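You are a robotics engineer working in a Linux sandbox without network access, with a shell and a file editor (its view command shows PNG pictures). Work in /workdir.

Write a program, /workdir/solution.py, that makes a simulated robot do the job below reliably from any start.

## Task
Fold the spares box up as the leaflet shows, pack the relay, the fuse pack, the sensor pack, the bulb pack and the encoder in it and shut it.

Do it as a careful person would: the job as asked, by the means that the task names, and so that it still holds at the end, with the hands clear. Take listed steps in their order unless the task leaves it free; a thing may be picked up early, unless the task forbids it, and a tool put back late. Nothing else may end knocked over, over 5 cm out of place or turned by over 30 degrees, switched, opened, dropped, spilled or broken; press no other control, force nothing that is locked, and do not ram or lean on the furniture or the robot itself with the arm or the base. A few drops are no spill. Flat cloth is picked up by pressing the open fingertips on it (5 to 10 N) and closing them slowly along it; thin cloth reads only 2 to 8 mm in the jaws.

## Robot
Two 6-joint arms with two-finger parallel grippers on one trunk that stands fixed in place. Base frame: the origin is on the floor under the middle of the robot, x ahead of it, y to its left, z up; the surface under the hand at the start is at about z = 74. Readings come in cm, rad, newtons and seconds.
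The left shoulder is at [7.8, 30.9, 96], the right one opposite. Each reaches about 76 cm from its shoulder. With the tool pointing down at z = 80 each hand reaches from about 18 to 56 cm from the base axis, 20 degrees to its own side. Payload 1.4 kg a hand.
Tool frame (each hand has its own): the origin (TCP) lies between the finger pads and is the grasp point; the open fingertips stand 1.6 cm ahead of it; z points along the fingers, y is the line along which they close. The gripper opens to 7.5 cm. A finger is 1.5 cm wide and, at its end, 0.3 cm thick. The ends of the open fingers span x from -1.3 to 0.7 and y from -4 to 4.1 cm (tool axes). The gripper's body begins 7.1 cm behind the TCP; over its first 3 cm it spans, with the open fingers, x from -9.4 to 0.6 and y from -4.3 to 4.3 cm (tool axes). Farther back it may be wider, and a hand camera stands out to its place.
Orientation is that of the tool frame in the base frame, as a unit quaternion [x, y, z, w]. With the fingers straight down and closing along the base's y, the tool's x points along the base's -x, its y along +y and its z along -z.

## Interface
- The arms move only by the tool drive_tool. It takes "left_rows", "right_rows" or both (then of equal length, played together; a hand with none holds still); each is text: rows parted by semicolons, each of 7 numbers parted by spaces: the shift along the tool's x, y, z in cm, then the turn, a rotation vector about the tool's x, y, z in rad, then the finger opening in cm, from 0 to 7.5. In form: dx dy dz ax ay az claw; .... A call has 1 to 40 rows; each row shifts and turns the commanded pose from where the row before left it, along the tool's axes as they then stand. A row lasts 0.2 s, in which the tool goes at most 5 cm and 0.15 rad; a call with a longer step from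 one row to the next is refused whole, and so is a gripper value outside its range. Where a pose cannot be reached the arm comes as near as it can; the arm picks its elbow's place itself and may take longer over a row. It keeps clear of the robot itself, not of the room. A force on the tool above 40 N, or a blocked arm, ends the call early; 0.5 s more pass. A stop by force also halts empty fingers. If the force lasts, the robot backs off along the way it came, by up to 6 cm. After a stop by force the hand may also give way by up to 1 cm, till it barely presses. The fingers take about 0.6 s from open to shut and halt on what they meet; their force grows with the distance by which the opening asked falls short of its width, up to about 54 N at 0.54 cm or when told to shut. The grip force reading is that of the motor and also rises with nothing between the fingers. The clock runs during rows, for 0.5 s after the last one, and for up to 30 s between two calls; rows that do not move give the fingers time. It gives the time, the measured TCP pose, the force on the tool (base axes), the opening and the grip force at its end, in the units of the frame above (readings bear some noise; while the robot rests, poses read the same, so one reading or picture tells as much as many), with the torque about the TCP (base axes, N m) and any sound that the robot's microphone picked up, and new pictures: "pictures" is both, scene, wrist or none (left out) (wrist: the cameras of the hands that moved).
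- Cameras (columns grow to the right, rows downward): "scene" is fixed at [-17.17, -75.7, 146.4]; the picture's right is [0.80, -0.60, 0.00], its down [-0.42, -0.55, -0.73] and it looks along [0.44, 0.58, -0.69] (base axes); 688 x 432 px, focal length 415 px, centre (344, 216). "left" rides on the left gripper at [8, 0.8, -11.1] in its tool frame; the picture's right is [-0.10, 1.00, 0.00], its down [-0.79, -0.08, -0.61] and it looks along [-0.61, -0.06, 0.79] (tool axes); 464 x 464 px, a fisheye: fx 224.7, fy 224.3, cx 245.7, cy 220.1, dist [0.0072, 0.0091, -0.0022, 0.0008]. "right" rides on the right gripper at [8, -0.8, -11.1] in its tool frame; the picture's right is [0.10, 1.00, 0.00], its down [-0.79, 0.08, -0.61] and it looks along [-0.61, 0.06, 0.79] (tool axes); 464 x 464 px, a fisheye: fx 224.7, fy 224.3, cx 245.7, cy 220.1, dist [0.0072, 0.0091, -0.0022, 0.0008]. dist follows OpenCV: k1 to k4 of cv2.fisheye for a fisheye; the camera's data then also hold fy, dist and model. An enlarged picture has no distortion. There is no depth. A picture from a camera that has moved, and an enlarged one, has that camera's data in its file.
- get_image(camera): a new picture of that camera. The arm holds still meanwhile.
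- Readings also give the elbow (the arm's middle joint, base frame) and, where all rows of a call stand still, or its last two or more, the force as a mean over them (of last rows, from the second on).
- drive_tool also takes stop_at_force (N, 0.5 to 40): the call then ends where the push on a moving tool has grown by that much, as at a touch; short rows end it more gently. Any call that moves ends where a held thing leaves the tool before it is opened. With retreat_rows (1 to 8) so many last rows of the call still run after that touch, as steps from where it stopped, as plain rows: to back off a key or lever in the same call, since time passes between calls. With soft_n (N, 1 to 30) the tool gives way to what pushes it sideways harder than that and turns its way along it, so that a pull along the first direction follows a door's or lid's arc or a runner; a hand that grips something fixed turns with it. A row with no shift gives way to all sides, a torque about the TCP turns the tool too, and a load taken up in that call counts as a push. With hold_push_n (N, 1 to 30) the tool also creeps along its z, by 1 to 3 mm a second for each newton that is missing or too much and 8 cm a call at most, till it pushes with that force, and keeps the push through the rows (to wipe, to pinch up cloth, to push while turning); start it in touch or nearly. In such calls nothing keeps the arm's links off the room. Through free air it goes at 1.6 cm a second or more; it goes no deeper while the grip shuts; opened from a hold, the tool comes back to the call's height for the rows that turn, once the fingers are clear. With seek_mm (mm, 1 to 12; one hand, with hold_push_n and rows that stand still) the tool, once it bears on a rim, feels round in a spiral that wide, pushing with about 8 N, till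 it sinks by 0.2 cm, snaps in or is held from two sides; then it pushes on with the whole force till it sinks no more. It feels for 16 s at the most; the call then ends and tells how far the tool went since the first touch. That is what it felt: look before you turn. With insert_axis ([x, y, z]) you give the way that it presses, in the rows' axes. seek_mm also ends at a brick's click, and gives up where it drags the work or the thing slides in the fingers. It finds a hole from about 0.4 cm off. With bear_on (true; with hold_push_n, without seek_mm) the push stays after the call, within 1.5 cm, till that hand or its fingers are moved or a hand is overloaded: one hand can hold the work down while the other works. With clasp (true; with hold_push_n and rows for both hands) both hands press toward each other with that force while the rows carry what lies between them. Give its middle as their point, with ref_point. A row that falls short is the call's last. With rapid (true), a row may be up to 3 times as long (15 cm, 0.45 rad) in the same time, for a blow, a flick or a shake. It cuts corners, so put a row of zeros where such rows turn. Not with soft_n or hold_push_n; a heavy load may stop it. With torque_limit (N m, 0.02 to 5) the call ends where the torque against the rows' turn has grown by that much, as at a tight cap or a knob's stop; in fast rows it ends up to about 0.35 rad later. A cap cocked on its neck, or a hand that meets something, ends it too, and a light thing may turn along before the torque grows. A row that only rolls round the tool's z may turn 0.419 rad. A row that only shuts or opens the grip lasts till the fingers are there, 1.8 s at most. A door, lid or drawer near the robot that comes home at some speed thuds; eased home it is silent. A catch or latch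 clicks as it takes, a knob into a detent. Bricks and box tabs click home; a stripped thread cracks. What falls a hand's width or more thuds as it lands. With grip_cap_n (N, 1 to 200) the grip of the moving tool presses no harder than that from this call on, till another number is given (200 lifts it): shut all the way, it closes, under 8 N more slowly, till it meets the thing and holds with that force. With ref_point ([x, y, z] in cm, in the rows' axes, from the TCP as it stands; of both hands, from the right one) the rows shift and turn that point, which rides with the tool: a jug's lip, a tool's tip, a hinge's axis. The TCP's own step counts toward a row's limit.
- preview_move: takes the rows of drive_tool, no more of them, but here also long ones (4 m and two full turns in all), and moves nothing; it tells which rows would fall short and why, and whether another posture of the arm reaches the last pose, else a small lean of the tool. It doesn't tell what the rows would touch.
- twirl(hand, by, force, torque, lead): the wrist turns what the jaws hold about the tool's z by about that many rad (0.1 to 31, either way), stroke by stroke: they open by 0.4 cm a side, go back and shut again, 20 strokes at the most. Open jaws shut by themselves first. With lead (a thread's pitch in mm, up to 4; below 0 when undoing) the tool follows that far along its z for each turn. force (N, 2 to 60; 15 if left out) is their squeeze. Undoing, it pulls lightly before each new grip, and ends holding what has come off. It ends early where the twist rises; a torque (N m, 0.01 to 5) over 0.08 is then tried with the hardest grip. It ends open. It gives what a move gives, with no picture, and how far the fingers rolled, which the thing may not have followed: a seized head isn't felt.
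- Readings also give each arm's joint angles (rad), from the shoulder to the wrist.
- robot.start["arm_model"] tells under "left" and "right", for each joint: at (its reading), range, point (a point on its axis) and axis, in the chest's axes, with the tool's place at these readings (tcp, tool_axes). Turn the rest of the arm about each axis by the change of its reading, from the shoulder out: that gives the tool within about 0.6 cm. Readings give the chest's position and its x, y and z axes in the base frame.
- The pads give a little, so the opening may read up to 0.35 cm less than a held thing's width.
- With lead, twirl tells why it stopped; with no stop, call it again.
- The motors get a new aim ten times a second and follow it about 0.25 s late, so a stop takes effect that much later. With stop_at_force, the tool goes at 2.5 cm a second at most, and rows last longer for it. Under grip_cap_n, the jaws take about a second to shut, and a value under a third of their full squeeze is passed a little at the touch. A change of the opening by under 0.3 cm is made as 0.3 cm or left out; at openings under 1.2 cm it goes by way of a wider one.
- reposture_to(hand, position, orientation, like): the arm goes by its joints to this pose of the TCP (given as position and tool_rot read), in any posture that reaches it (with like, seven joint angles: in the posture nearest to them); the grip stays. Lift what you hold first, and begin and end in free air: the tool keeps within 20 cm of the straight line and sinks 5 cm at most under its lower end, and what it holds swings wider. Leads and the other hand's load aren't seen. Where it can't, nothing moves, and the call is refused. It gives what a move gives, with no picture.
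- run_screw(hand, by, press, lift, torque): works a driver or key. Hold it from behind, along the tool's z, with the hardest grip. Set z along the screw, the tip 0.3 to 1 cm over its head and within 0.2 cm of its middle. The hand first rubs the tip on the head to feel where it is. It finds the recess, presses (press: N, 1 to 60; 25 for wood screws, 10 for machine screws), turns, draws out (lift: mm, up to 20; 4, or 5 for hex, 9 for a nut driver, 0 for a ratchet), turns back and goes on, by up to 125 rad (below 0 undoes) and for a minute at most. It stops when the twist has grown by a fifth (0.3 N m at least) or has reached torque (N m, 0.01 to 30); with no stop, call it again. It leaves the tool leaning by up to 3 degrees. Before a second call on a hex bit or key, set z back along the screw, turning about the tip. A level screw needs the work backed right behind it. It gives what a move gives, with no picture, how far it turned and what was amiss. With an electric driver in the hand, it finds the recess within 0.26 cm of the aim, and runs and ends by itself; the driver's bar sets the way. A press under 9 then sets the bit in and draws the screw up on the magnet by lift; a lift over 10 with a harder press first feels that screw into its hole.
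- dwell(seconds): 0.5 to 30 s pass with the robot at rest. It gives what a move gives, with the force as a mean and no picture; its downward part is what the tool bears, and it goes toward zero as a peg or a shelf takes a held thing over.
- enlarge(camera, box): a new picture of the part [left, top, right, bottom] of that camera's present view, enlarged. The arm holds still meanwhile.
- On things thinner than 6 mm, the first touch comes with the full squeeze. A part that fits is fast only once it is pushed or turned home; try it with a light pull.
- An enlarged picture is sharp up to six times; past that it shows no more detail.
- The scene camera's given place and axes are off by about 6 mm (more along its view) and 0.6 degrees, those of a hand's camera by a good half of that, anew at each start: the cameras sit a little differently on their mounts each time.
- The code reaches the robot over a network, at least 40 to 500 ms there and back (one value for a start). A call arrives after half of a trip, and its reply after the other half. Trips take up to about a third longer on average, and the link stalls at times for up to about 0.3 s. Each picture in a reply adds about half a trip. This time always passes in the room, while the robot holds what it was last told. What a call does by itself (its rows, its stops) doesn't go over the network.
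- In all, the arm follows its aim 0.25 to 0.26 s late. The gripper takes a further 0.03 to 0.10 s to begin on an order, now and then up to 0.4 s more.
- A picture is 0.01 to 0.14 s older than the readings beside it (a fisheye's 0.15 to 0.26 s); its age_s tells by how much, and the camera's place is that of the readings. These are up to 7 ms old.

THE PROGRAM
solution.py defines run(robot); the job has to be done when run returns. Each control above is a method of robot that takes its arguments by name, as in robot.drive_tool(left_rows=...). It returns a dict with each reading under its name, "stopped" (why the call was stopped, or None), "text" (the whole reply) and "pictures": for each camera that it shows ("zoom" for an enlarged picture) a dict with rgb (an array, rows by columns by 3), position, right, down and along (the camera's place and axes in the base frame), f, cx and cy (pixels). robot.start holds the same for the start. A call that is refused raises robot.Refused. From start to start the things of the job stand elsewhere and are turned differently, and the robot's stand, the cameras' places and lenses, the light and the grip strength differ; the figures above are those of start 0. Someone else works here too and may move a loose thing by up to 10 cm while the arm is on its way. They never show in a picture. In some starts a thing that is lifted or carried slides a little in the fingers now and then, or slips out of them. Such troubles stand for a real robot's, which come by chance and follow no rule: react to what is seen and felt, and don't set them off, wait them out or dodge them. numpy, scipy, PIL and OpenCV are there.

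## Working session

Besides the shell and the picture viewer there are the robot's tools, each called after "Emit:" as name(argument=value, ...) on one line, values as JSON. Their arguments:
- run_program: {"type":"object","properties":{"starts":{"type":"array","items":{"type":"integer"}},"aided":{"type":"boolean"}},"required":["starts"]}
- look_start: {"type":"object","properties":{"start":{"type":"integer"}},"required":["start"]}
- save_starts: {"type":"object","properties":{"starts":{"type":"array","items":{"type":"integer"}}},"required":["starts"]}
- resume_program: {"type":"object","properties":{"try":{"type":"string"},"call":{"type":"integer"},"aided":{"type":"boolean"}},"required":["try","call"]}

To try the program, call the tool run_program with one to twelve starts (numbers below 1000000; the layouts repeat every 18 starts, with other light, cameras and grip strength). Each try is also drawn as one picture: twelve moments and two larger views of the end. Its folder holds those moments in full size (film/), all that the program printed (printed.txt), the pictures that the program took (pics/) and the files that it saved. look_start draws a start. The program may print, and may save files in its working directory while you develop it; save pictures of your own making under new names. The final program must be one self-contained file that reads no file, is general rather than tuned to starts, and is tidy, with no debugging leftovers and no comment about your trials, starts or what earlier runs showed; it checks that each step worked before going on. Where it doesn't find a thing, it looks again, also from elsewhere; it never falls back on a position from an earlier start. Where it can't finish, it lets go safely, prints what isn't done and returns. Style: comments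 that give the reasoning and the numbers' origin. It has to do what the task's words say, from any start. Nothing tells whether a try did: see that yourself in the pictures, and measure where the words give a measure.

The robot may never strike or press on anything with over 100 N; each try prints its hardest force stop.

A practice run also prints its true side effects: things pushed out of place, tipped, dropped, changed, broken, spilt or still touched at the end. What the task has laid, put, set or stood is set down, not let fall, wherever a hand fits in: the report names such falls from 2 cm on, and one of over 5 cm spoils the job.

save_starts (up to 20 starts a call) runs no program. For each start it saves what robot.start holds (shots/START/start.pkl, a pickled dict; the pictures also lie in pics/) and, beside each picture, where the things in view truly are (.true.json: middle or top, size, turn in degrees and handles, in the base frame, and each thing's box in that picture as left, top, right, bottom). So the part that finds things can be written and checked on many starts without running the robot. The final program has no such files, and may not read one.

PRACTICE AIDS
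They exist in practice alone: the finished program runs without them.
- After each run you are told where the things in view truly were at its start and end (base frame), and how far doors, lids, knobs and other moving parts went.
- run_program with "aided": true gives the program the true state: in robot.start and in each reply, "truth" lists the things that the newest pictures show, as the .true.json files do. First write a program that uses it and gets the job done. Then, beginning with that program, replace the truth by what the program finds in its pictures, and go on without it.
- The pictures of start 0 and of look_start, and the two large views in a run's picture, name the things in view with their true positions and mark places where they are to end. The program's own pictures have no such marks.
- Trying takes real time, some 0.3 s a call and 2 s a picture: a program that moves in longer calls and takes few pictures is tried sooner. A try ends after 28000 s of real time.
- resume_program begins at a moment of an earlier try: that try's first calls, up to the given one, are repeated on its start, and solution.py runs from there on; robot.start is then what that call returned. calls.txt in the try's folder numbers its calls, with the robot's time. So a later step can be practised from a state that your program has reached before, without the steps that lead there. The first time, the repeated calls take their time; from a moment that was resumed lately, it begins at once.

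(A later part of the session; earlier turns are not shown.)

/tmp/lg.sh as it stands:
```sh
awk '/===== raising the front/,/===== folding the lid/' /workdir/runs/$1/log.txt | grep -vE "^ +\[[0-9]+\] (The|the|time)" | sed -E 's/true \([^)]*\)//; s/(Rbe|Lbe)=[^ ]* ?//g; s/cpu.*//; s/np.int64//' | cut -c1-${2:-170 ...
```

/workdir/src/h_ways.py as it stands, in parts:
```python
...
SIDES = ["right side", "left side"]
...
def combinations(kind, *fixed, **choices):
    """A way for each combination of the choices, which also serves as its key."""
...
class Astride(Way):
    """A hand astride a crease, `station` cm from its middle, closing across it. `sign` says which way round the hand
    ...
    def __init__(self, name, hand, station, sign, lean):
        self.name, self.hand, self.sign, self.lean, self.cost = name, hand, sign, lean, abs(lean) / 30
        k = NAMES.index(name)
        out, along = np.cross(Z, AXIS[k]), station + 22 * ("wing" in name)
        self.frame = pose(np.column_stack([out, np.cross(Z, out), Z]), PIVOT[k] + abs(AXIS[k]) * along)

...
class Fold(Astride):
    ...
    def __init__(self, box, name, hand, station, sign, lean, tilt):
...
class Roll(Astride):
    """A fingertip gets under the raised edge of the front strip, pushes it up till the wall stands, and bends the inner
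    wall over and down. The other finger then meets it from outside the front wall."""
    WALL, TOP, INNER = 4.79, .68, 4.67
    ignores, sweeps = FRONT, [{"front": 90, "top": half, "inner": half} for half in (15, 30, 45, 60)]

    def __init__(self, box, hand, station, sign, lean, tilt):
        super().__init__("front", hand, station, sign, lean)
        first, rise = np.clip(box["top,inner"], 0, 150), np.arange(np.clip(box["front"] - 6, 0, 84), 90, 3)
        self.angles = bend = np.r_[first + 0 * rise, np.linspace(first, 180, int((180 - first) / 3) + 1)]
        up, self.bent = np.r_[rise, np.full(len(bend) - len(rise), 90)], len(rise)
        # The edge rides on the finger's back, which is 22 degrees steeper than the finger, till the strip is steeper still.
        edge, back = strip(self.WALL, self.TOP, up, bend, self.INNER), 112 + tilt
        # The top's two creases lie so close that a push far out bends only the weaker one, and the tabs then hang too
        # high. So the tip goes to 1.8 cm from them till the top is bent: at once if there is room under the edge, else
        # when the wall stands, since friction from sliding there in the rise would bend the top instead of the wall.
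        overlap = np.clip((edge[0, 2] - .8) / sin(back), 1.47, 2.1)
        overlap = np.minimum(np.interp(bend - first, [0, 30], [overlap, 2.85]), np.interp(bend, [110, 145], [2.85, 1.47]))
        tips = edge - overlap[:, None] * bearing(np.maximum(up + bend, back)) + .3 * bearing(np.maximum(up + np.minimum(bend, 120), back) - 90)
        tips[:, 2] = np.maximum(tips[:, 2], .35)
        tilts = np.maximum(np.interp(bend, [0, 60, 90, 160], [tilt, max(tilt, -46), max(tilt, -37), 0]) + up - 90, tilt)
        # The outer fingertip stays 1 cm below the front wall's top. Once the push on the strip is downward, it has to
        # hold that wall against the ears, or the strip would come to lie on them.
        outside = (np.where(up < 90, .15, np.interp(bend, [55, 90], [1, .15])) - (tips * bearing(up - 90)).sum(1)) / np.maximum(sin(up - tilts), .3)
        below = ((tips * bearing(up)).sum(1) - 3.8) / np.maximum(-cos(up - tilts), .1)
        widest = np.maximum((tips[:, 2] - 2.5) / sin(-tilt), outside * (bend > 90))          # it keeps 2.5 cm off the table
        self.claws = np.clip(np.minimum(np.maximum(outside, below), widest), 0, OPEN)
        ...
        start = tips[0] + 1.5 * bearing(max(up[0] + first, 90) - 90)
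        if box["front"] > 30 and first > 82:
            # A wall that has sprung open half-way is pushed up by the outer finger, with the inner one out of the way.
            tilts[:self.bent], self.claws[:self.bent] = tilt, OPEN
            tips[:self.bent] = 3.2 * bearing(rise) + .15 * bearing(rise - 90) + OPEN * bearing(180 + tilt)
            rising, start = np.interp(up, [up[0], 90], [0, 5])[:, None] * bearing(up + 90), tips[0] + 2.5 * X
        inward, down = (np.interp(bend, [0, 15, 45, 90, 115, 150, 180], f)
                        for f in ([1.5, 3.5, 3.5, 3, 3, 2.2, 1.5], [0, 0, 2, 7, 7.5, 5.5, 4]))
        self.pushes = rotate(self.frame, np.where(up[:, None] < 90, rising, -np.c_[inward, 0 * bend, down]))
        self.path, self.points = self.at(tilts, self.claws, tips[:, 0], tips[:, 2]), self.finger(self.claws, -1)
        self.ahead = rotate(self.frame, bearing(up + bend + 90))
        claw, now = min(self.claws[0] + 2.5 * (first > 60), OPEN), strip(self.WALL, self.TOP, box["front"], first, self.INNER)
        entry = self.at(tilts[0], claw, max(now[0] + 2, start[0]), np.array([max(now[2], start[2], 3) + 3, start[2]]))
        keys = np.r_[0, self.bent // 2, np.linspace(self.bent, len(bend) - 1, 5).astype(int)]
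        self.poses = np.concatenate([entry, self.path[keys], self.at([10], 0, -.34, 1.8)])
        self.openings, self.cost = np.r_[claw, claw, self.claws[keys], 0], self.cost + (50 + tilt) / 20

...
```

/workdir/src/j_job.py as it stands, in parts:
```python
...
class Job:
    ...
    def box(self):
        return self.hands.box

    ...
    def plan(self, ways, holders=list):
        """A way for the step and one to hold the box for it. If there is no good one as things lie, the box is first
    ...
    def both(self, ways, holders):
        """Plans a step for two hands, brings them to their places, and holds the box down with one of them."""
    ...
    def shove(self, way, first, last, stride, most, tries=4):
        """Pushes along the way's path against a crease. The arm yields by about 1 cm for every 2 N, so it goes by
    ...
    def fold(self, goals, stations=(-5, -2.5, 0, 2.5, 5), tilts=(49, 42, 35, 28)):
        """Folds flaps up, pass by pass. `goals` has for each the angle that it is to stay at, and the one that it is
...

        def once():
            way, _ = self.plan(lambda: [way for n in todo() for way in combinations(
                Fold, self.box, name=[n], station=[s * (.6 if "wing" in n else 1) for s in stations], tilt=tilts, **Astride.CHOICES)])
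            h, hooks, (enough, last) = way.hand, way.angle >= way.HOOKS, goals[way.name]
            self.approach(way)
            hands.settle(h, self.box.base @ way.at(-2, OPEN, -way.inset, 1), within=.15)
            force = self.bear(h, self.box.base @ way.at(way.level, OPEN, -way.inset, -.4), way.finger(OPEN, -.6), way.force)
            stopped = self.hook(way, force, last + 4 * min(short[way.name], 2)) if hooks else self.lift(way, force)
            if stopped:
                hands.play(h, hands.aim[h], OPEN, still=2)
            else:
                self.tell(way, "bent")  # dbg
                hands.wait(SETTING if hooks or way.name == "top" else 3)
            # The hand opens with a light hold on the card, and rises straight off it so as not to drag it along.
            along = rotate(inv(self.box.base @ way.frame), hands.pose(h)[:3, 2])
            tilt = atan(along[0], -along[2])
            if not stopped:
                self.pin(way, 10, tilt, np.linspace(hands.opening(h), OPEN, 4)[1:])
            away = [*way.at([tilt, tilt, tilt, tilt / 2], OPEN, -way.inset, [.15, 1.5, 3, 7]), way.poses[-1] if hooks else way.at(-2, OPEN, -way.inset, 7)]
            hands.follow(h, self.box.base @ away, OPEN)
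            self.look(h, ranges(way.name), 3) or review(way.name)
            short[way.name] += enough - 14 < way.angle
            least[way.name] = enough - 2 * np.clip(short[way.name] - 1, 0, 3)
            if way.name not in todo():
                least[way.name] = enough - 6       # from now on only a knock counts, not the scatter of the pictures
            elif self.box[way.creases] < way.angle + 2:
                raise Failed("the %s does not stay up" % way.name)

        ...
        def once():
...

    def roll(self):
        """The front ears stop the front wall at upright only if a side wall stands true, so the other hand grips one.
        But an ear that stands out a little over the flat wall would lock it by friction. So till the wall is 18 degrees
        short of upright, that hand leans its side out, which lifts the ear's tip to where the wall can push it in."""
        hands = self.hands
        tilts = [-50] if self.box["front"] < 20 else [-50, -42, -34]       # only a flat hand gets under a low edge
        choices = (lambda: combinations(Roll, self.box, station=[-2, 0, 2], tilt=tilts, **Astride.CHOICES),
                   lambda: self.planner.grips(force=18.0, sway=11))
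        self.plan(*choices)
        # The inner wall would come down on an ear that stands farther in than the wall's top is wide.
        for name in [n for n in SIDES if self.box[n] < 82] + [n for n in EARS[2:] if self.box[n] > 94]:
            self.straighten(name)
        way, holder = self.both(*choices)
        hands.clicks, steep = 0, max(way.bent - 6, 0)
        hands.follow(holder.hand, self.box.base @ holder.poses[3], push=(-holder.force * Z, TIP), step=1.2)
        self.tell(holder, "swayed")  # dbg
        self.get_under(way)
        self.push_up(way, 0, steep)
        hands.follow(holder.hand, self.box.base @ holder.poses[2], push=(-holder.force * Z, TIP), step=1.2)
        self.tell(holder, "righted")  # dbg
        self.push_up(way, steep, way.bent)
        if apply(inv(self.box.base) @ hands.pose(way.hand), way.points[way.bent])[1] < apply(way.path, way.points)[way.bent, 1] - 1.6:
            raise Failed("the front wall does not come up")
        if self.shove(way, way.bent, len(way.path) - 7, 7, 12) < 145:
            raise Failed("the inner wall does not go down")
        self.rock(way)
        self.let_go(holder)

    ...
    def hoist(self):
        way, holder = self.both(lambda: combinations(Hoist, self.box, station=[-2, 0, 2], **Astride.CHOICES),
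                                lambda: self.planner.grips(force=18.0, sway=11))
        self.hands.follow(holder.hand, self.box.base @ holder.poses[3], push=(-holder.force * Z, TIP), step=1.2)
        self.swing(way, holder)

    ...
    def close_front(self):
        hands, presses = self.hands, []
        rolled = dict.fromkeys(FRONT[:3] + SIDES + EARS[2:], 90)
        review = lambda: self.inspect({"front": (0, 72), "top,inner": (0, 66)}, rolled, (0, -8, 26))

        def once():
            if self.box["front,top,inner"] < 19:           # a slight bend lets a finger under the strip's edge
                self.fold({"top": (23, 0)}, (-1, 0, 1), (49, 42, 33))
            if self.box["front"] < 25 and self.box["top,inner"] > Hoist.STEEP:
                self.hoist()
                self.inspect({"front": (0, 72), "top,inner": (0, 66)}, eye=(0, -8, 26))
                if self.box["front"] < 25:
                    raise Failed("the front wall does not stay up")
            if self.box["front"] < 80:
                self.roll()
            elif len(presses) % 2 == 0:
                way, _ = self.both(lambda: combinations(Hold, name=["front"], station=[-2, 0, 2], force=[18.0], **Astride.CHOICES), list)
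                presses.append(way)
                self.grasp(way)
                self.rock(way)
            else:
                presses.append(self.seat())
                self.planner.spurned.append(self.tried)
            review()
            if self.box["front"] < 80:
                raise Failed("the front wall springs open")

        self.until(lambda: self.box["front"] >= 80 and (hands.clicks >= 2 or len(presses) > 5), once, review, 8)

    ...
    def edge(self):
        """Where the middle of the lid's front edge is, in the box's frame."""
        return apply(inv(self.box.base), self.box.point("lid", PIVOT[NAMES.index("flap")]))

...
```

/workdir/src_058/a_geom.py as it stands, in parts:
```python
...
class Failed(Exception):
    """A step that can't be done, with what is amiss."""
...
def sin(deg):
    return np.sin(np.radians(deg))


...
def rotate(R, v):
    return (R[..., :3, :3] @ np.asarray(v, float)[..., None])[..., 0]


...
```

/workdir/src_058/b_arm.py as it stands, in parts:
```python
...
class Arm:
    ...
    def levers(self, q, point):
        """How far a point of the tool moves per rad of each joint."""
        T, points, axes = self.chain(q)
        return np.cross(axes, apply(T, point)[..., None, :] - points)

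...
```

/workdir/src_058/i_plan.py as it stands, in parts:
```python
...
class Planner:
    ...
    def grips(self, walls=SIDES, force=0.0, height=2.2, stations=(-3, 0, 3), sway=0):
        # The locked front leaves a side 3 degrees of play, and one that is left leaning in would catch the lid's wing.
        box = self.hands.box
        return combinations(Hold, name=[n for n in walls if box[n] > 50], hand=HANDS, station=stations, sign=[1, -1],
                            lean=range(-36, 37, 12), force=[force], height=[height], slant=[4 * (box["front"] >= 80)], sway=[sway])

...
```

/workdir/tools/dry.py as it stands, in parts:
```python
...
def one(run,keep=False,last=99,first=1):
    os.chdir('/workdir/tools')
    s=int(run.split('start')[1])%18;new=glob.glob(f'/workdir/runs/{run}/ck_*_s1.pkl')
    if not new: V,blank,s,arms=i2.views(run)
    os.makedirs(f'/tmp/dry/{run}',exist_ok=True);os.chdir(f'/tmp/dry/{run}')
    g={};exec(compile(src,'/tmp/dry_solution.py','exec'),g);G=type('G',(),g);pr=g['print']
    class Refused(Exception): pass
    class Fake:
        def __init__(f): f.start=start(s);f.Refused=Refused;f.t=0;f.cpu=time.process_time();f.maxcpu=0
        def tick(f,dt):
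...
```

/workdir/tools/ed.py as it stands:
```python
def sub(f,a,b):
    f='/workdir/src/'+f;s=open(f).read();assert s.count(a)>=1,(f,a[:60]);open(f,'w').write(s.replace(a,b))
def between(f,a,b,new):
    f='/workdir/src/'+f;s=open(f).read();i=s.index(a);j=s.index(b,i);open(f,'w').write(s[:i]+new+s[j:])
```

```bash
cd /workdir/tools; cat > /tmp/e2.py <<'EOF'
import sys; sys.path.insert(0,'/workdir/tools')
from ed import *
J='j_job.py'; H='h_ways.py'; P='i_plan.py'
sub(H,'''    WALL, TOP, INNER = 4.79, .68, 4.67
''','''    WALL, TOP, INNER = 4.79, .68, 4.67
    NEAR, PLAIN, FAR = .8, 1.8, 3.0    # levers: how far beyond the top's creases the tip may push
''')
sub(H,'''    def __init__(self, box, hand, station, sign, lean, tilt):
        super().__init__("front", hand, station, sign, lean)
        first, rise''','''    def __init__(self, box, lever, hand, station, sign, lean, tilt):
        super().__init__("front", hand, station, sign, lean)
        first, rise''')
between(H,'''        # The top's two creases lie so close''','''        tips = edge - overlap''','''        # The top's two creases lie so close that a push far out bends only the weaker one, and the tabs then hang too
        # high. So the tip goes to `lever` cm from them till the top is bent: at once if there is room under the edge, else
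        # when the wall stands, since friction from sliding there in the rise would bend the top instead of the wall.
        overlap, most = np.clip((edge[0, 2] - .8) / sin(back), 1.47, 2.1), self.INNER - lever
        overlap = np.minimum(np.interp(bend - first, [0, 30], [overlap, most]), np.interp(bend, [110, 145], [most, 1.47]))
''')
sub(H,'''        self.pushes = rotate(self.frame, np.where(up[:, None] < 90, rising''','''        down *= np.interp(bend, [110, 145], [(self.PLAIN + self.TOP) / (lever + self.TOP), 1])
        self.pushes = rotate(self.frame, np.where(up[:, None] < 90, rising''')
sub(J,'    def roll(self):','    def roll(self, levers):')
sub(J,'combinations(Roll, self.box, station','combinations(Roll, self.box, levers[0], station')
sub(J,'''                   lambda: self.planner.grips(force=18.0, sway=11))
        self.plan(*choices)''','''                   self.swaying)
        self.plan(*choices)''')
sub(J,'''        way, holder = self.both(lambda: combinations(Hoist, self.box, station=[-2, 0, 2], **Astride.CHOICES),
                                lambda: self.planner.grips(force=18.0, sway=11))
''','''        way, holder = self.both(lambda: combinations(Hoist, self.box, station=[-2, 0, 2], **Astride.CHOICES), self.swaying)
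''')
sub(J,'''    def roll(self, levers):''','''    def swaying(self):
        """The grips that hold the box by a side wall while the front comes up: by one that leans far out, if any does."""
        return self.planner.grips([n for n in SIDES if self.box[n] < 62] or SIDES, force=18.0, sway=11)

    def roll(self, levers):''')
sub(J,'''        if self.shove(way, way.bent, len(way.path) - 7, 7, 12) < 145:''','''        levers.pop(0)
        if self.shove(way, way.bent, len(way.path) - 7, 7, 12) < 145:''')
sub(J,'''        hands, presses = self.hands, []
''','''        hands, presses, levers = self.hands, [], [Roll.PLAIN, Roll.PLAIN, Roll.FAR] * 4
''')
sub(J,'''        def once():
            if self.box["front,top,inner"] < 19:''','''        def once():
            fallen = {name: (52, 95) for name in SIDES if self.box[name] <= 50}
            if fallen:                                     # work on its ears has knocked a side down, too far for a grip
                self.fold(fallen, (-1, 0, 1))
            if self.box["front,top,inner"] < 19:''')
sub(J,'''                self.hoist()
''','''                if self.box["inner"] > self.box["top"] - 5:      # the second crease has gone weak; a short lever spares it
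                    levers[0] = Roll.NEAR
                self.hoist()
''')
sub(J,'                self.roll()','                self.roll(levers)')
EOF
python3 /tmp/e2.py; cd /workdir; grep -n "Roll(" -r src dev3/hooks.py tools/dry*.py; /tmp/lg.sh 058_start15 | head -40; sed -n '/===== turning the ears/,/===== raising/p' runs/058_start15/log.txt | cut -c1-200 | tail -60
```

```text
src/h_ways.py:174:class Roll(Astride):
===== raising the front wall and locking it over the ears
('Fold', 'top', 1, 49, 'left', 1, -30) None cost 4.8
  look[397 949s] l ok d [-0.01 -0.   -0.14] -0.0 at [ 34.3 -16.8] 144  Rside=76/76 Rfe=81/82 Lside=34/31? Lfe=78/78 
     edge 6.90: in [-0.48  0.49  0.14] out [ 6.11  0.55 -0.  ] tilt -1.0 op 6.60 g8 F [-5  4 26]
     bent: in [-0.54 -0.72  0.33] out [ 3.32 -0.61  4.04] tilt 44.6 op 5.35 g0 F [ 1  4 25]
  look[408 983s] l ok d [ 1.06 -0.53  0.17] 0.2 at [ 33.7 -15.7] 145  top=4/5 inner=1/-1 Rside=76/82 Rfe=80/86 Lside=32/31? Lfe=78/78 
('Fold', 'top', 1, 49, 'left', 1, -30) None cost 4.3
     edge 6.90: in [-0.4   0.69 -0.15] out [ 5.84  0.74 -0.28] tilt -1.0 op 6.24 g10 F [-5  3 26]
     bent: in [-0.39 -0.15 -0.17] out [ 3.11 -0.25  3.04] tilt 42.0 op 4.75 g0 F [ 5  9 30]
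  look[420 1016s] l ok d [1.01 0.39 0.02] 0.5 at [ 32.7 -15.5] 145  top=5/8 inner=4/-1 Rside=76/82 Rfe=80/86 Lside=31/31? Lfe=79/78 
('Fold', 'top', 1, 42, 'left', 1, -15) None cost 4.1
  look[422 1019s] l ok d [ 0.11 -0.03 -0.04] -0.0 at [ 32.6 -15.4] 145  top=5/8 inner=4/-1 Rside=77/82 Rfe=80/86 Lside=30/31? Lfe=78/78 
     edge 6.90: in [-0.8   0.44 -0.11] out [ 5.87  0.47 -0.27] tilt -1.3 op 6.67 g9 F [-4  2 28]
     bent: in [-0.58  0.48  0.18] out [3.24 0.45 3.59] tilt 41.7 op 5.12 g7 F [ 1  0 26]
  look[433 1053s] l ok d [ 0.08 -0.27 -0.06] 0.0 at [ 32.7 -15.1] 145  top=11/22 inner=14/1 Rside=79/82 Rfe=81/86 Lside=30/31? Lfe=78/77 
   FAILED the hands can't get to the box
  look[438 1075s] l ok d [ 0.06  0.2  -0.01] -0.2 at [ 32.5 -15.2] 145  front=2/-0 top=10/22 inner=12/1 Rside=81/82 Rfe=82/86 Lside=30/31 Lfe=77/77 
   FAILED the hands can't get to the box
  look[443 1095s] l ok d [0.03 0.07 0.06] -0.2 at [ 32.5 -15.3] 145  front=1/-0 top=11/22 inner=12/1 Rside=82/82 Rfe=82/86 Lside=30/31 Lfe=77/77 
   FAILED the hands can't get to the box
  look[448 1115s] l ok d [ 0.01  0.02 -0.01] 0.1 at [ 32.4 -15.3] 145  top=11/22 inner=12/1 Rside=82/82 Rfe=83/86 Lside=30/31 Lfe=76/77 
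   FAILED the hands can't get to the box
  look[453 1133s] l ok d [-0.04 -0.07  0.04] -0.0 at [ 32.5 -15.3] 145  top=12/22 inner=12/1 Rside=82/82 Rfe=84/86 Lside=30/31 Lfe=76/77 
   FAILED the hands can't get to the box
  look[458 1154s] l ok d [-0.03 -0.01 -0.03] 0.1 at [ 32.5 -15.3] 145  top=12/22 inner=12/1 Rside=82/82 Rfe=84/86 Lside=30/31 Lfe=76/77 
   FAILED the hands can't get to the box
  look[463 1175s] l ok d [0.06 0.03 0.01] -0.2 at [ 32.5 -15.3] 145  top=11/22 inner=13/1 Rside=82/82 Rfe=84/86 Lside=30/31 Lfe=77/77 
   FAILED the hands can't get to the box
  look[468 1195s] l ok d [-0.04 -0.02  0.  ] 0.1 at [ 32.5 -15.3] 145  top=11/22 inner=12/1 Rside=82/82 Rfe=84/86 Lside=30/31 Lfe=77/77 
   FAILED the hands can't get to the box
Traceback (most recent call last):
  File "solution.py", line 2459, in run
    proceed(job,k,LAST);print('ALL DONE');builtins.print('ALL DONE',job.hands.clicks)
    ~~~~~~~^^^^^^^^^^^^
  File "solution.py", line 2449, in proceed
    step()
    ~~~~^^
  File "solution.py", line 2076, in close_front
    self.until(lambda: self.box["front"] >= 80 and (hands.clicks >= 2 or len(presses) > 5), once, review, 8)
    ~~~~~~~~~~^^^^^^^^^^^^^^^^^^^^^^^^^^^^^^^^^^^^^^^^^^^^^^^^^^^^^^^^^^^^^^^^^^^^^^^^^^^^^^^^^^^^^^^^^^^^^^
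('Poke', 'right back ear', 'right', -60, 0, 0.35) ('Press', (4, -4, 0.15), 'left', 15, -32, 0) cost 6.6
  look[265 626s] l ok d [-0.19 -0.   -0.02] 0.1 at [ 40.9 -13.1] 152 true (41.3, -11.6, 74.1, 154.0, 0) Rside=77/77 Rfe=89/86 Lside=77/76 Lfe=-5/-8? Lbe=90/89? cpu0.4
     holder at [ 4.34 -4.21 -0.12]
  look[269 632s] r ok d [ 0.08 -0.55  0.1 ] 0.1 at [ 41.1 -12.5] 152 true (41.3, -11.6, 74.1, 154.0, 0) Rside=77/77 Rfe=89/86 Lside=77/76 Lfe=-6/-8? Lbe=88/89? cpu0.3
    goal 9 at 9 lag -0.0 off [-0.09  0.1  -0.25] fw -0.0 op 0.0 g44
    goal 45 at 45 lag 0.1 off [ 0.    0.05 -0.3 ] fw 0.1 op 0.0 g44
    goal 81 at 81 lag -0.5 off [ 0.15 -0.48  0.16] fw -0.5 op 0.0 g44
    goal 117 at 117 lag -0.3 off [-0.05 -0.36  0.16] fw -0.8 op 0.0 g44
    goal 150 at 150 lag -0.4 off [ 0.48 -0.09  0.11] fw -1.3 op 0.0 g44
  look[282 666s] r ok d [ 0.55  0.28 -0.07] 1.1 at [ 40.5 -12.5] 153 true (41.0, -11.4, 74.2, 155.0, 0) Rside=75/74 Rfe=88/83 Rbe=90/91 Lside=77/76 Lfe=-7/-8? Lbe=88/89 cpu2.0
  plan: here None there 6.9 ('Poke', 'left front ear', 'right', 0, 1, 1)
carry relay ('Carry', 'right', 1, -30, 3) [21.58 -3.13] -> [ 28. -58.]
   seen off by [-0.44  0.01] 2 at [21.5 -2.7] -74 true (21.8, -2.7, 75.1, -74.0, 0, '')
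   FAILED a finger has landed on the relay
carry relay ('Carry', 'right', 1, -30, 1.6) [21.62 -2.85] -> [ 32. -58.]
   seen off by [-0.13 -0.13] -0 at [21.5 -2.8] -74 true (21.8, -2.7, 75.1, -74.0, 0, '')
   width 4.22 tip [0.06 0.56 0.68]
   put off by [-0.52  0.18] at [ 31.8 -57.5] -62 true (34.5, -56.1, 75.1, 119.0, 0, '')
draw ('Hold', 'right side', 'right', -3, 1, 0, 0.0, 2.2, np.int64(0), 0) [ 33.5 -15. ] 145
  look[311 725s] r ok d [-0.39 -0.06  0.03] -2.6 at [ 40.8 -12.6] 150 true (41.7, -11.6, 74.2, 154.0, 0) Rside=73/67 Rfe=88/83 Rbe=90/91 Lside=77/76? Lfe=-7/-8? Lbe=88/89 cpu0.3
  look[322 738s] r ok d [-0.4   0.27 -0.09] 0.8 at [ 34.  -15.5] 146 true (34.3, -14.8, 74.1, 148.0, 0) Rside=77/82 Rfe=88/83 Rbe=91/91 Lside=78/76 Lfe=-7/-8? Lbe=87/89 cpu0.5
('Poke', 'left front ear', 'right', 0, 1, 1) ('Press', (4, -4, 0.15), 'left', 42, 0, 45) cost 5.8
  look[327 754s] l ok d [-0.05  0.58  0.08] -1.1 at [ 33.7 -16. ] 145 true (34.3, -14.8, 74.1, 148.0, 0) Rside=80/82 Rfe=88/83 Rbe=91/91 Lside=78/76 Lfe=-8/-8 Lbe=87/89 cpu0.4
     holder at [ 4.6  -4.14 -0.17]
  look[330 760s] r ok d [ 0.11  0.01 -0.08] 0.2 at [ 33.6 -15.9] 145 true (34.4, -14.9, 74.1, 148.0, 0) Rside=80/78 Rfe=86/83 Rbe=91/91 Lside=77/76 Lfe=-8/-8 Lbe=87/89? cpu0.3
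    goal 9 at 9 lag -2.2 off [ 2.38  1.49 -1.31] fw -2.6 op 0.0 g42
    goal 45 at 45 lag -0.4 off [ 1.13 -0.07 -1.91] fw -3.1 op 0.0 g41
    goal 81 at 81 lag -0.3 off [ 0.84  0.19 -1.49] fw -3.4 op 0.0 g42
    goal 117 at 117 lag -0.1 off [ 0.52  0.18 -1.22] fw -3.5 op 0.0 g42
    goal 150 at 150 lag -0.0 off [ 0.35  0.16 -1.2 ] fw -3.5 op 0.0 g42
  look[345 800s] r ok d [-0.21 -0.15  0.1 ] -0.0 at [ 33.9 -15.9] 145 true (34.4, -14.9, 74.2, 148.0, 0) Rside=78/76 Rfe=86/83 Rbe=90/91 Lside=34/30 Lfe=-4/-2 Lbe=88/89 cpu2.7
   FAILED the left front ear does not stay in
  look[347 805s] r ok d [ 0.2  -0.02 -0.05] 0.4 at [ 33.8 -15.8] 145 true (34.4, -14.9, 74.2, 148.0, 0) Rside=77/76 Rfe=86/83 Rbe=90/91 Lside=34/30 Lfe=-4/-2 Lbe=89/89 cpu1.4
('Poke', 'left front ear', 'right', 0, 1, 1) ('Press', (4, -4, 0.15), 'left', 30, -16, 90) cost 7.4
  look[351 819s] l ok d [-0.11  0.2   0.  ] -0.3 at [ 33.7 -16. ] 145 true (34.4, -14.9, 74.2, 148.0, 0) Rside=77/76 Rfe=85/83 Rbe=90/91 Lside=32/30 Lfe=-4/-2 Lbe=89/89? cpu0.3
     holder at [ 4.7  -4.02 -0.11]
  look[354 825s] r ok d [ 0.    0.16 -0.05] -0.1 at [ 33.6 -16.2] 145 true (34.6, -15.1, 74.1, 147.0, 0) Rside=77/76 Rfe=84/83 Rbe=90/90 Lside=31/30 Lfe=-4/-2 Lbe=89/89? cpu0.4
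    goal 9 at -12 lag 1.4 off [-1.51  0.51 -0.24] fw 1.7 op 0.0 g44
    goal 24 at 24 lag -0.3 off [-0.15  1.16 -0.25] fw 1.4 op 0.0 g44
    goal 60 at 60 lag -1.1 off [-0.24  1.68 -1.22] fw 0.0 op 0.0 g44
    goal 96 at 96 lag -0.7 off [-1.05  0.61 -0.85] fw -0.9 op 0.0 g44
    goal 132 at 132 lag -0.7 off [-1.02 -0.1  -0.53] fw -1.7 op 0.0 g44
    goal 150 at 150 lag -0.6 off [-0.75 -0.24 -0.34] fw -2.4 op 0.0 g43
  look[370 866s] r ok d [-0.68  0.02  0.08] -0.5 at [ 34.2 -16.6] 144 true (34.7, -15.3, 74.2, 147.0, 0) Rside=77/76 Rfe=84/83 Rbe=90/90? Lside=36/30 Lfe=-4/-2 Lbe=90/89 cpu2.4
   FAILED the left front ear does not stay in
  look[372 871s] r ok d [ 0.21 -0.02 -0.04] 0.3 at [ 34.  -16.4] 145 true (34.7, -15.3, 74.2, 147.0, 0) Rside=77/76 Rfe=84/83 Rbe=90/90 Lside=35/30 Lfe=-4/-2 Lbe=90/89 cpu1.6
('Poke', 'left front ear', 'right', 0, 1, 0.35) ('Press', (4, 0, 0.15), 'left', 30, -16, 90) cost 8.7
  look[376 890s] l ok d [-0.03  0.1  -0.02] -0.3 at [ 34.  -16.5] 144 true (34.7, -15.3, 74.2, 147.0, 0) Rside=78/76 Rfe=82/83 Rbe=90/90 Lside=32/30 Lfe=-4/-2 Lbe=90/89? cpu0.2
     holder at [ 4.73 -0.29 -0.09]
  look[379 896s] r ok d [-0.2   0.02 -0.01] -0.2 at [ 34.1 -16.7] 144 true (34.8, -15.5, 74.1, 147.0, 0) Rside=78/76 Rfe=82/83 Rbe=90/90 Lside=32/30 Lfe=-4/-2 Lbe=90/89? cpu0.4
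    goal 9 at 9 lag -0.9 off [ 0.96 -0.8   0.42] fw -1.1 op 0.0 g44
    goal 45 at 45 lag -1.1 off [ 1.68  0.47 -1.24] fw -2.5 op 0.0 g44
    goal 81 at 81 lag -0.1 off [ 0.67  0.11 -1.14] fw -2.6 op 0.0 g44
    goal 117 at 117 lag -0.2 off [ 0.54  0.31 -0.88] fw -2.9 op 0.0 g43
    goal 150 at 150 lag 0.1 off [ 0.39  0.01 -0.62] fw -2.7 op 0.0 g44
  look[394 937s] r ok d [-0.18  0.02  0.06] 0.2 at [ 34.3 -16.8] 144 true (34.9, -15.7, 74.1, 147.0, 0) Rside=78/76 Rfe=82/82 Rbe=90/90 Lside=35/31 Lfe=79/78 Lbe=90/89 cpu2.5
CK 394 s3 937s
   cpu 65
===== raising the front wall and locking it over the ears
```

```bash
cd /workdir/tools; cat > /tmp/e3.py <<'EOF'
import sys; sys.path.insert(0,'/workdir/tools')
from ed import *
J='j_job.py'
sub(J,'''        return self.planner.grips([n for n in SIDES if self.box[n] < 62] or SIDES, force=18.0, sway=11)
''','''        grips = self.planner.grips([n for n in SIDES if self.box[n] < 62] or SIDES, force=18.0, sway=11)
        if not grips:
            raise Failed("a side wall has fallen")
        return grips
''')
EOF
python3 /tmp/e3.py; cd /workdir; cat src/f_hands.py src/g_survey.py
```

```text
# ---------------------------------------------------------------------------------------------------- moving
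# Where an idle hand waits (joint angles): folded up high on its own side, pointing down and away from the work.
PARKED = {"left": np.array([.5, -.2, 1.7, 1.2, 0, 0]), "right": np.array([-.9, -.2, 1.7, 1.2, 0, 0])}
NOTHING = np.zeros((0, 3))


class Hands:
    """Drives the arms, by aims for their joints, and keeps them off the room, the box, the items and each other."""

    def __init__(self, robot):
        self.robot, self.now = robot, dict(robot.start)
        self.arm = {h: Arm(robot.start, h) for h in HANDS}
        self.aim = {h: self.joints(h) for h in HANDS}
        self.claw = {h: OPEN for h in HANDS}
        self.bias = {h: np.zeros(6) for h in HANDS}      # how far the joints rest short of their aims
        self.adrift = set(HANDS)                         # hands whose aim is known only roughly, as after a stop
        self.room = self.box = self.carrier = None       # `carrier` is the hand that has an item, if one has
        self.loose, self.clicks = [], 0                  # the items that lie about, and the clicks heard

    def call(self, name, **arguments):
        try:
            self.now.update(getattr(self.robot, name)(**arguments))
        except self.robot.Refused as refusal:
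            raise Failed("the robot refused a move (%s)" % refusal) from None
        self.clicks += self.now["text"].count("click")

    def joints(self, h):
        return self.arm[h].joints(self.now[h + "_joint angles"])

    def pose(self, h):
        return self.arm[h].true_pose(self.joints(h))

    def opening(self, h):
        return self.now[h + "_opening"]

    def litter(self, but=None):
        return np.vstack([NOTHING] + [item.cloud() for item in self.loose if item is not but])

    def play(self, h, postures, claws=None, lead=0, step=4.0, still=0, repairs=8, pictures="none", **options):
        """Goes through the postures, with the aim `lead` beyond each, by at most `step` cm a row, and stays for `still`
        rows more. Returns why the robot stopped short, if it did."""
        arm, aims = self.arm[h], np.reshape(postures + lead, (-1, 6))
        claws = np.broadcast_to(np.clip(self.claw[h] if claws is None else claws, 0, OPEN), len(aims))
        path = [np.r_[self.aim[h], self.claw[h]]]
        for goal in np.c_[np.clip(aims, arm.low + .02, arm.high - .02), claws]:
            T = arm.read_pose(np.linspace(path[-1], goal, 11)[:, :6])
            D = inv(T[:-1]) @ T[1:]
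            count = 10 * max(norm(D[:, :3, 3]).max() / step, norm(rotvec(D[:, :3, :3])).max() / min(.14, step * .06))
            path += list(np.linspace(path[-1], goal, int(count) + 2)[1:])
        path = np.array(path + path[-1:] * still)
        for first in range(0, len(path) - 1, 40):
            part = path[first:first + 41]
            T = arm.read_pose(part[:, :6])
            D = inv(T[:-1]) @ T[1:]
            rows = ";".join(" ".join("%.6f" % v for v in row) for row in np.c_[D[:, :3, 3], rotvec(D[:, :3, :3]), part[1:, 6]])
            self.call("drive_tool", **{h + "_rows": rows}, **options, pictures=pictures if first + 41 >= len(path) else "none")
            self.aim[h], self.claw[h], why = part[-1, :6], part[-1, 6], self.now["stopped"]
            if why:
                row = re.search(r"row (\d+)", why)
                rest = path[first + min(int(row[1]) if row else 40, len(part) - 1):]
                self.stopped(h, rest[0, 6], repairs)
                # The robot also stops whenever card that pressed on the pads comes free, as it does in folding.
                if "held thing" in why and self.carrier != h and repairs:
                    return self.play(h, rest[:, :6], rest[:, 6], step=step, repairs=repairs - 1, pictures=pictures, **options)
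                return why
            if "out of reach" in self.now["text"]:
                self.aim[h] = self.joints(h) + np.broadcast_to(lead, aims.shape)[-1]
                self.adrift.add(h)
                return "out of reach"
        return None

    def stopped(self, h, claw, repairs):
        """After a stop the robot aims both hands where they stand, so one that holds the box down needs its push anew."""
        other, aim = OTHER[h], self.aim[OTHER[h]]
        self.aim, self.claw[h], self.adrift = {k: self.joints(k) for k in HANDS}, claw, set(HANDS)
        if repairs and norm(aim - self.aim[other]) > .1:
            self.play(other, aim, step=1.2, repairs=0)

    def follow(self, h, poses, claws=None, push=None, **options):
        """Goes through true tool poses. `push` is (force, point of the tool) for the hand to bear on something."""
        q = self.arm[h].solve(np.asarray(poses))
        return self.play(h, q, claws, self.bias[h] + (self.arm[h].give(q, *push) if push else 0), **options)

    def settle(self, h, T, claw=None, within=.25, **options):
        """Goes straight to T in free air, and aims off by what sag and friction leave, till the fingertips are there."""
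        here = self.pose(h)
        stopped = self.follow(h, blend(here, T, np.linspace(0, 1, int(norm(T[:3, 3] - here[:3, 3]) / 2.5) + 2)[1:]), claw, **options)
        for _ in range(2):
            if stopped or norm(apply(self.pose(h), TIP) - apply(T, TIP)) < within:
                break
            self.bias[h] = np.clip(self.bias[h] + self.arm[h].solve(T) - self.joints(h), -.06, .06)
            stopped = self.follow(h, T)
        if stopped:
            raise Failed("the %s hand did not get to the work (%s)" % (h, stopped))

    def resync(self, h):
        """Rows are steps from the robot's own aim, so in free air that aim is set anew wherever it may differ from ours."""
        if h in self.adrift:
            aim = self.joints(h)
            try:
                self.call("reposture_to", hand=h, position=self.now[h + "_position"], orientation=self.now[h + "_tool_rot"],
                          like=self.now[h + "_joint angles"])
            except Failed:                 # refused right beside the robot's own body; the rough aim will do to get away
                return
            self.aim[h] = aim
            self.adrift.discard(h)

    def wait(self, seconds):
        self.call("dwell", seconds=seconds)

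    def clearance(self, h, q, opening, cloud, other=None, tips=True):
        """The least gap (cm) between the arm at each posture and the table, the room, `cloud` and the other arm at the
        posture `other`. Without `tips`, the fingers' ends may touch the table."""
        c, r = self.arm[h].balls(q, opening)
        counts = np.where(tips | (np.arange(len(r)) >= TIPS), 0, np.inf)
        gap = np.minimum(self.room.gap(c), c[..., 2] - TABLE + counts)
        if len(cloud):
            gap = np.minimum(gap, cKDTree(cloud).query(c, distance_upper_bound=15)[0])
        if other is not None:
            c2, r2 = self.arm[OTHER[h]].balls(other, self.claw[OTHER[h]])
            gap = np.minimum(gap, (cdist(c.reshape(-1, 3), c2) - r2).min(-1).reshape(gap.shape) - 1)
        return (gap - r).min(-1)

    def route(self, h, goal, claw):
        """A way through the joints' space, straight if that is free, else by way of two postures; and whether it will do."""
        arm, start, cloud = self.arm[h], self.joints(h), np.vstack([self.box.cloud(), self.litter()])
        gap = lambda q: self.clearance(h, q, max(claw, self.opening(h)), cloud, self.joints(OTHER[h]))
        ends, tips = gap(np.array([start, goal])), apply(arm.read_pose(np.array([start, goal])), TIP)
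        length = lambda a, b: norm((a - b) * [2, 2, 1.5, 1, 1, .5])

        def short(a, b):
            # Near its ends a way can't be freer than they are; from there it should gain room quickly, up to 3 cm,
            # or 5 cm for an item, which stands out of the fingers.
            q = np.linspace(a, b, 24)
            wanted = (ends + .2 * norm(apply(arm.read_pose(q), TIP)[..., None, :] - tips)).min(-1)
            return np.maximum(np.minimum(wanted, 5 if self.carrier == h else 3) - gap(q) - .3, 0).max(0)

        if ends[1] < -.5 or not short(start, goal):
            return [goal], ends[1] >= -.5
        # The postures to choose from: those straight over the two ends, and some drawn by lot round them and between.
        over = arm.solve(np.array([raised(arm.true_pose(q), up) for q in (start, goal) for up in (0, 4, 9, 15)]))
        seeds = np.vstack([over, np.linspace(over[2], over[6], 5), [np.r_[q[0], PARKED[h][1:5], q[5]] for q in (start, goal)]])
        via = np.vstack([seeds, *(seeds + np.random.default_rng(0).normal(size=(10, *seeds.shape)) * [.2, .2, .3, .3, .2, .3])])
        via = np.clip(via, np.r_[arm.low[:2], .5, arm.low[3:]] + .08, arm.high - .08)
        first, last = short(start + 0 * via, via), short(via, goal + 0 * via)
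        total = (length(start, via) + 6 * first)[:, None] + length(via[:, None], via) + (length(via, goal) + 6 * last)
        for ranks in np.split(np.argsort(total, axis=None)[:2000], [40, 300]):
            i, j = np.unravel_index(ranks, total.shape)
            between = short(via[i], via[j])
            k = (total[i, j] + 6 * between).argmin()
            worst = max(first[i[k]], between[k], last[j[k]])
            if between[k] < .5:
                break
        if worst >= 1.7: print("    route", h, "worst %.1f" % worst, ends, start, goal, self.joints(OTHER[h]))  # dbg
        return [via[i[k]], via[j[k]], goal], worst < 1.7

    def travel(self, h, goal, claw=None, alone=False, **options):
        """Takes the hand through free air to these joint angles. Unless `alone`, the other hand may be sent away."""
        claw = self.claw[h] if claw is None else claw
        if claw < self.claw[h] - 3:        # fingers that are to be shut need less room on the way, too
            for _ in range(2):             # but first they rise, if they may still be astride a wall
                if self.clearance(h, self.joints(h), 0, self.box.cloud()) < 1:
                    self.play(h, self.arm[h].solve(raised(self.arm[h].true_pose(self.aim[h]), 2.5)))
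            self.play(h, self.aim[h], claw)
        for _ in range(2):
            self.resync(h)
            way, free = self.route(h, goal, claw)
            if not free and not alone:
                self.park(OTHER[h], alone=True)
                way, free = self.route(h, goal, claw)
            if not free:
                raise Failed("there is no free way for the %s hand" % h)
            if self.play(h, np.array(way), claw, self.bias[h], step=4.8, **options) not in (None, "out of reach"):
                raise Failed("the %s hand was stopped on its way" % h)
            if norm(self.joints(h) - goal) < .15:
                return
            self.adrift.add(h)
        raise Failed("the %s hand did not get to its place" % h)

    def park(self, h, alone=False):
        if norm(self.joints(h) - PARKED[h]) > .2:
            self.travel(h, PARKED[h], alone=alone)

    def withdraw(self):
        """From wherever a step broke off, each hand stops pushing, sets down what it carries, lets go and draws back."""
        for h in HANDS:
            if self.carrier == h and self.opening(h) > 1:
                T = self.pose(h)
                self.follow(h, raised(T, TABLE + .6 - apply(T, TIP)[2]), step=1, stop_at_force=10)
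            # The box may not be where it is thought to be, so a hand that is low or has a grip counts as near it, too.
            near = self.clearance(h, self.joints(h), self.opening(h), np.vstack([self.box.cloud(), self.litter()])) < 1.5
            if near or apply(self.pose(h), TIP)[2] < TABLE + 12 or self.opening(h) > self.claw[h] + .1:
                self.play(h, self.joints(h), lead=self.bias[h], step=2)
                self.play(h, self.aim[h], self.opening(h) + 2.5, still=2)
                back = self.pose(h) @ pose(p=-3 * Z)
                q = self.arm[h].solve(np.array([raised(back, up) for up in (0, 4, 8)]))
                self.play(h, np.vstack([self.joints(h), q[self.arm[h].room(q) > -5]]), lead=self.bias[h], step=2)
        self.carrier = None

    def retire(self):
        """Leaves both hands empty and, as far as they can get there, parked."""
        for move in (self.withdraw, lambda: self.park("left"), lambda: self.park("right")) if self.room else ():
            try:
                move()
            except Failed as failure:
                print("The hands may not be clear: %s." % failure)

    def picture(self, camera):
        """A hand's picture is up to 0.26 s older than the readings, so it is taken after a row of rest."""
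        if camera in HANDS:
            self.play(camera, self.aim[camera], pictures="wrist")
        if camera not in HANDS or self.now["stopped"]:
            self.call("get_image", camera=camera)
        picture = self.now["pictures"][camera]
        balls = [self.arm[h].balls(self.joints(h), self.opening(h)) for h in HANDS]
        return View(picture, self.arm[camera].camera(self.joints(camera)) if camera in HANDS else camera_pose(picture),
                    np.vstack([c for c, _ in balls]), np.concatenate([r + (.5 if h == camera else 2) for h, (_, r) in zip(HANDS, balls)]))

    def viewpoints(self, h, points, near, far, count=4000):
        """Postures at which the hand's camera is `near` to `far` cm from these points, and how well it sees each:
        1 above the fingertips, 0.4 lower down, where the fingers hide half of the picture, 0 outside it."""
        arm, random = self.arm[h], np.random.default_rng(0)
        along = unit(np.c_[random.uniform(-1.3, 1.3, (count, 2)), -np.ones(count)])
        R = frame(along, random.normal(size=(count, 3)))
        eye = points.mean(0) - along * random.uniform(near, far, (count, 1))
        q = arm.solve(pose(R @ turn(X, -random.uniform(8, 30, count)), eye) @ inv(arm.mount))
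        q = q[arm.room(q) > 10]
        q = q[self.clearance(h, q, OPEN, self.box.cloud(), PARKED[OTHER[h]]) > 5] if len(q) else q
        d = unit(apply(inv(arm.camera(q))[:, None], points))
        return q, ((abs(d[..., :2]).max(-1) < sin(50)) & (d[..., 2] > .4) & (d[..., 1] < .35)) * np.where(d[..., 1] < -.17, 1, .4)

    def vantage(self, points, eye, used=()):
        """Takes a camera to where it sees the points from near `eye`, but not from where it has been `used` already.
        Returns its hand."""
        choices = []
        for h in HANDS:
            q, shown = self.viewpoints(h, points, 20, 38)
            eyes = self.arm[h].camera(q)[:, :3, 3]
            cost = norm(eyes - eye) / 5 + 10 * (1 - shown.mean(1)) + .5 * norm(q - self.joints(h)) + sum(5 * (norm(eyes - e) < 9) for e in used)
            choices += [(cost.min(), h, q[cost.argmin()])] if len(q) else []
        if not choices:
            return None
        _, h, q = min(choices, key=lambda choice: choice[0])
        self.park(OTHER[h])
        self.travel(h, q, OPEN)
        return h


# ---------------------------------------------------------------------------------------------------- the survey
STIFF = np.full(len(NAMES), .01)       # a spread for creases that are known to be flat


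def calibrate(arms, blank, shots):
    """Fits both arms' calibrations and the flat blank's place to the edge points of all shots (hand, joints, view,
    points). Returns the blank, and the pixels by which each shot's points are off."""
    def misses(x):
        arms["left"].cal, arms["right"].cal = x[:48].reshape(2, 24) * Arm.SPREAD
        base = blank.moved(*x[48:]).base
        pixels = [((view.pixel(apply(base, flat), arms[h].camera(q)) - seen) * n).sum(1) for h, q, view, (_, flat, n, seen) in shots]
        # As in refine(), a point counts as good to 2 pixels. The blank may shift by some 2 cm against the scene's picture.
        return np.r_[np.concatenate(pixels) / 2, x[:48], x[48:] / [2, 2, 4]]

    x = least_squares(misses, np.r_[arms["left"].cal / Arm.SPREAD, arms["right"].cal / Arm.SPREAD, 0, 0, 0], max_nfev=6).x
    parts = np.split(2 * misses(x), np.cumsum([len(points[0]) for *_, points in shots]))
    for h, q, view, _ in shots:
        view.T = arms[h].camera(q)
    return blank.moved(*x[48:]), [np.sqrt(np.mean(part ** 2)) for part in parts[:-1]]


def overview(hands):
    """The scene's picture, and the blank as it shows it. If the blank is hidden, the hands move up and aside first."""
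    for _ in range(2):
        views = [hands.picture(camera) for camera in ("scene", *HANDS)]
        blank, score = find_blank(views)
        if score > 300:                    # a quarter of the blank's 1200 square cm
            return views[0], refine(views[0], search(views[0], blank, 3, {}), 1, STIFF)[0].flat()
        for h in HANDS:
            hands.resync(h)
            hands.play(h, PARKED[h])
    raise Failed("the blank is not in sight")


def tour(hands, h, scene, shots):
    """Adds to the shots the blank as this hand sees it from eight postures that are as unlike each other as can be.
    The left hand looks at the blank's front half, which is nearer to it."""
    hands.park(OTHER[h])
    chart = RIM[::10] if h == "right" else RIM[::10] * (1, .6, 1)
    places, shown = hands.viewpoints(h, apply(hands.box.base, chart) + (h == "left") * 10 * Y, 24, 45, 8000)
    share = (shown > 0).mean(1)
    places = places[share >= min(.8, np.sort(share)[-30:].min(initial=1))]
    chosen = list(places[:1])
    for _ in range(min(7, len(places) - 1)):
        chosen.append(places[norm((places[:, None] - chosen) * [2, 2, 2, 1.5, 1.5, 1]).min(1).argmax()])
    for q in sorted(chosen, key=lambda q: q[5]):
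        try:
            hands.travel(h, q)
        except Failed:                     # the other postures will do
            continue
        view = hands.picture(h)
        _, points, bad = refine(view, search(view, hands.box, 4, {}), 3, STIFF, (20, 12, 8, 5, 3))
        if points and len(points[0]) > 60 + bad:
            shots.append((h, hands.joints(h), view, points))
            hands.box, errors = calibrate(hands.arm, hands.box, shots)
            # True shots agree to under a pixel. One in which an edge was taken for its neighbour stands out once
            # there are enough others.
            while max(errors) > 1.5 and sum(shot[0] == h for shot in shots) > 3:
                del shots[np.argmax(errors)]
                hands.box, errors = calibrate(hands.arm, hands.box, shots)
            hands.room = Room([scene] + [shot[2] for shot in shots], hands.box)


def survey(hands):
    """Finds the blank, and uses it as a chart on which each arm learns where its hand truly is: the motors' readings
    are off by up to 6 degrees. The same pictures give the map of the table. Returns those pictures."""
    for _ in range(3):
        for arm in hands.arm.values():
            arm.cal = np.zeros(24)
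        scene, blank = overview(hands)
        hands.box, hands.room, shots = blank, Room([scene], blank), []
        for h in ("right", "left"):
            tour(hands, h, scene, shots)
        # The chart is good only if nobody has moved it meanwhile.
        fits = [refine(view, search(view, blank, 10, {}), .05, STIFF) for view in (scene, hands.picture("scene"))]
        moved = (all(points and len(points[0]) > 60 + bad for _, points, bad in fits) and
                 norm(apply(fits[0][0].base, RIM) - apply(fits[1][0].base, RIM)).mean() > 1.5)
        if not moved and min(sum(shot[0] == h for shot in shots) for h in HANDS) >= 4:
            return [scene] + [shot[2] for shot in shots]
        hands.park("left")
    raise Failed("the hands' cameras can't make out the blank")
```

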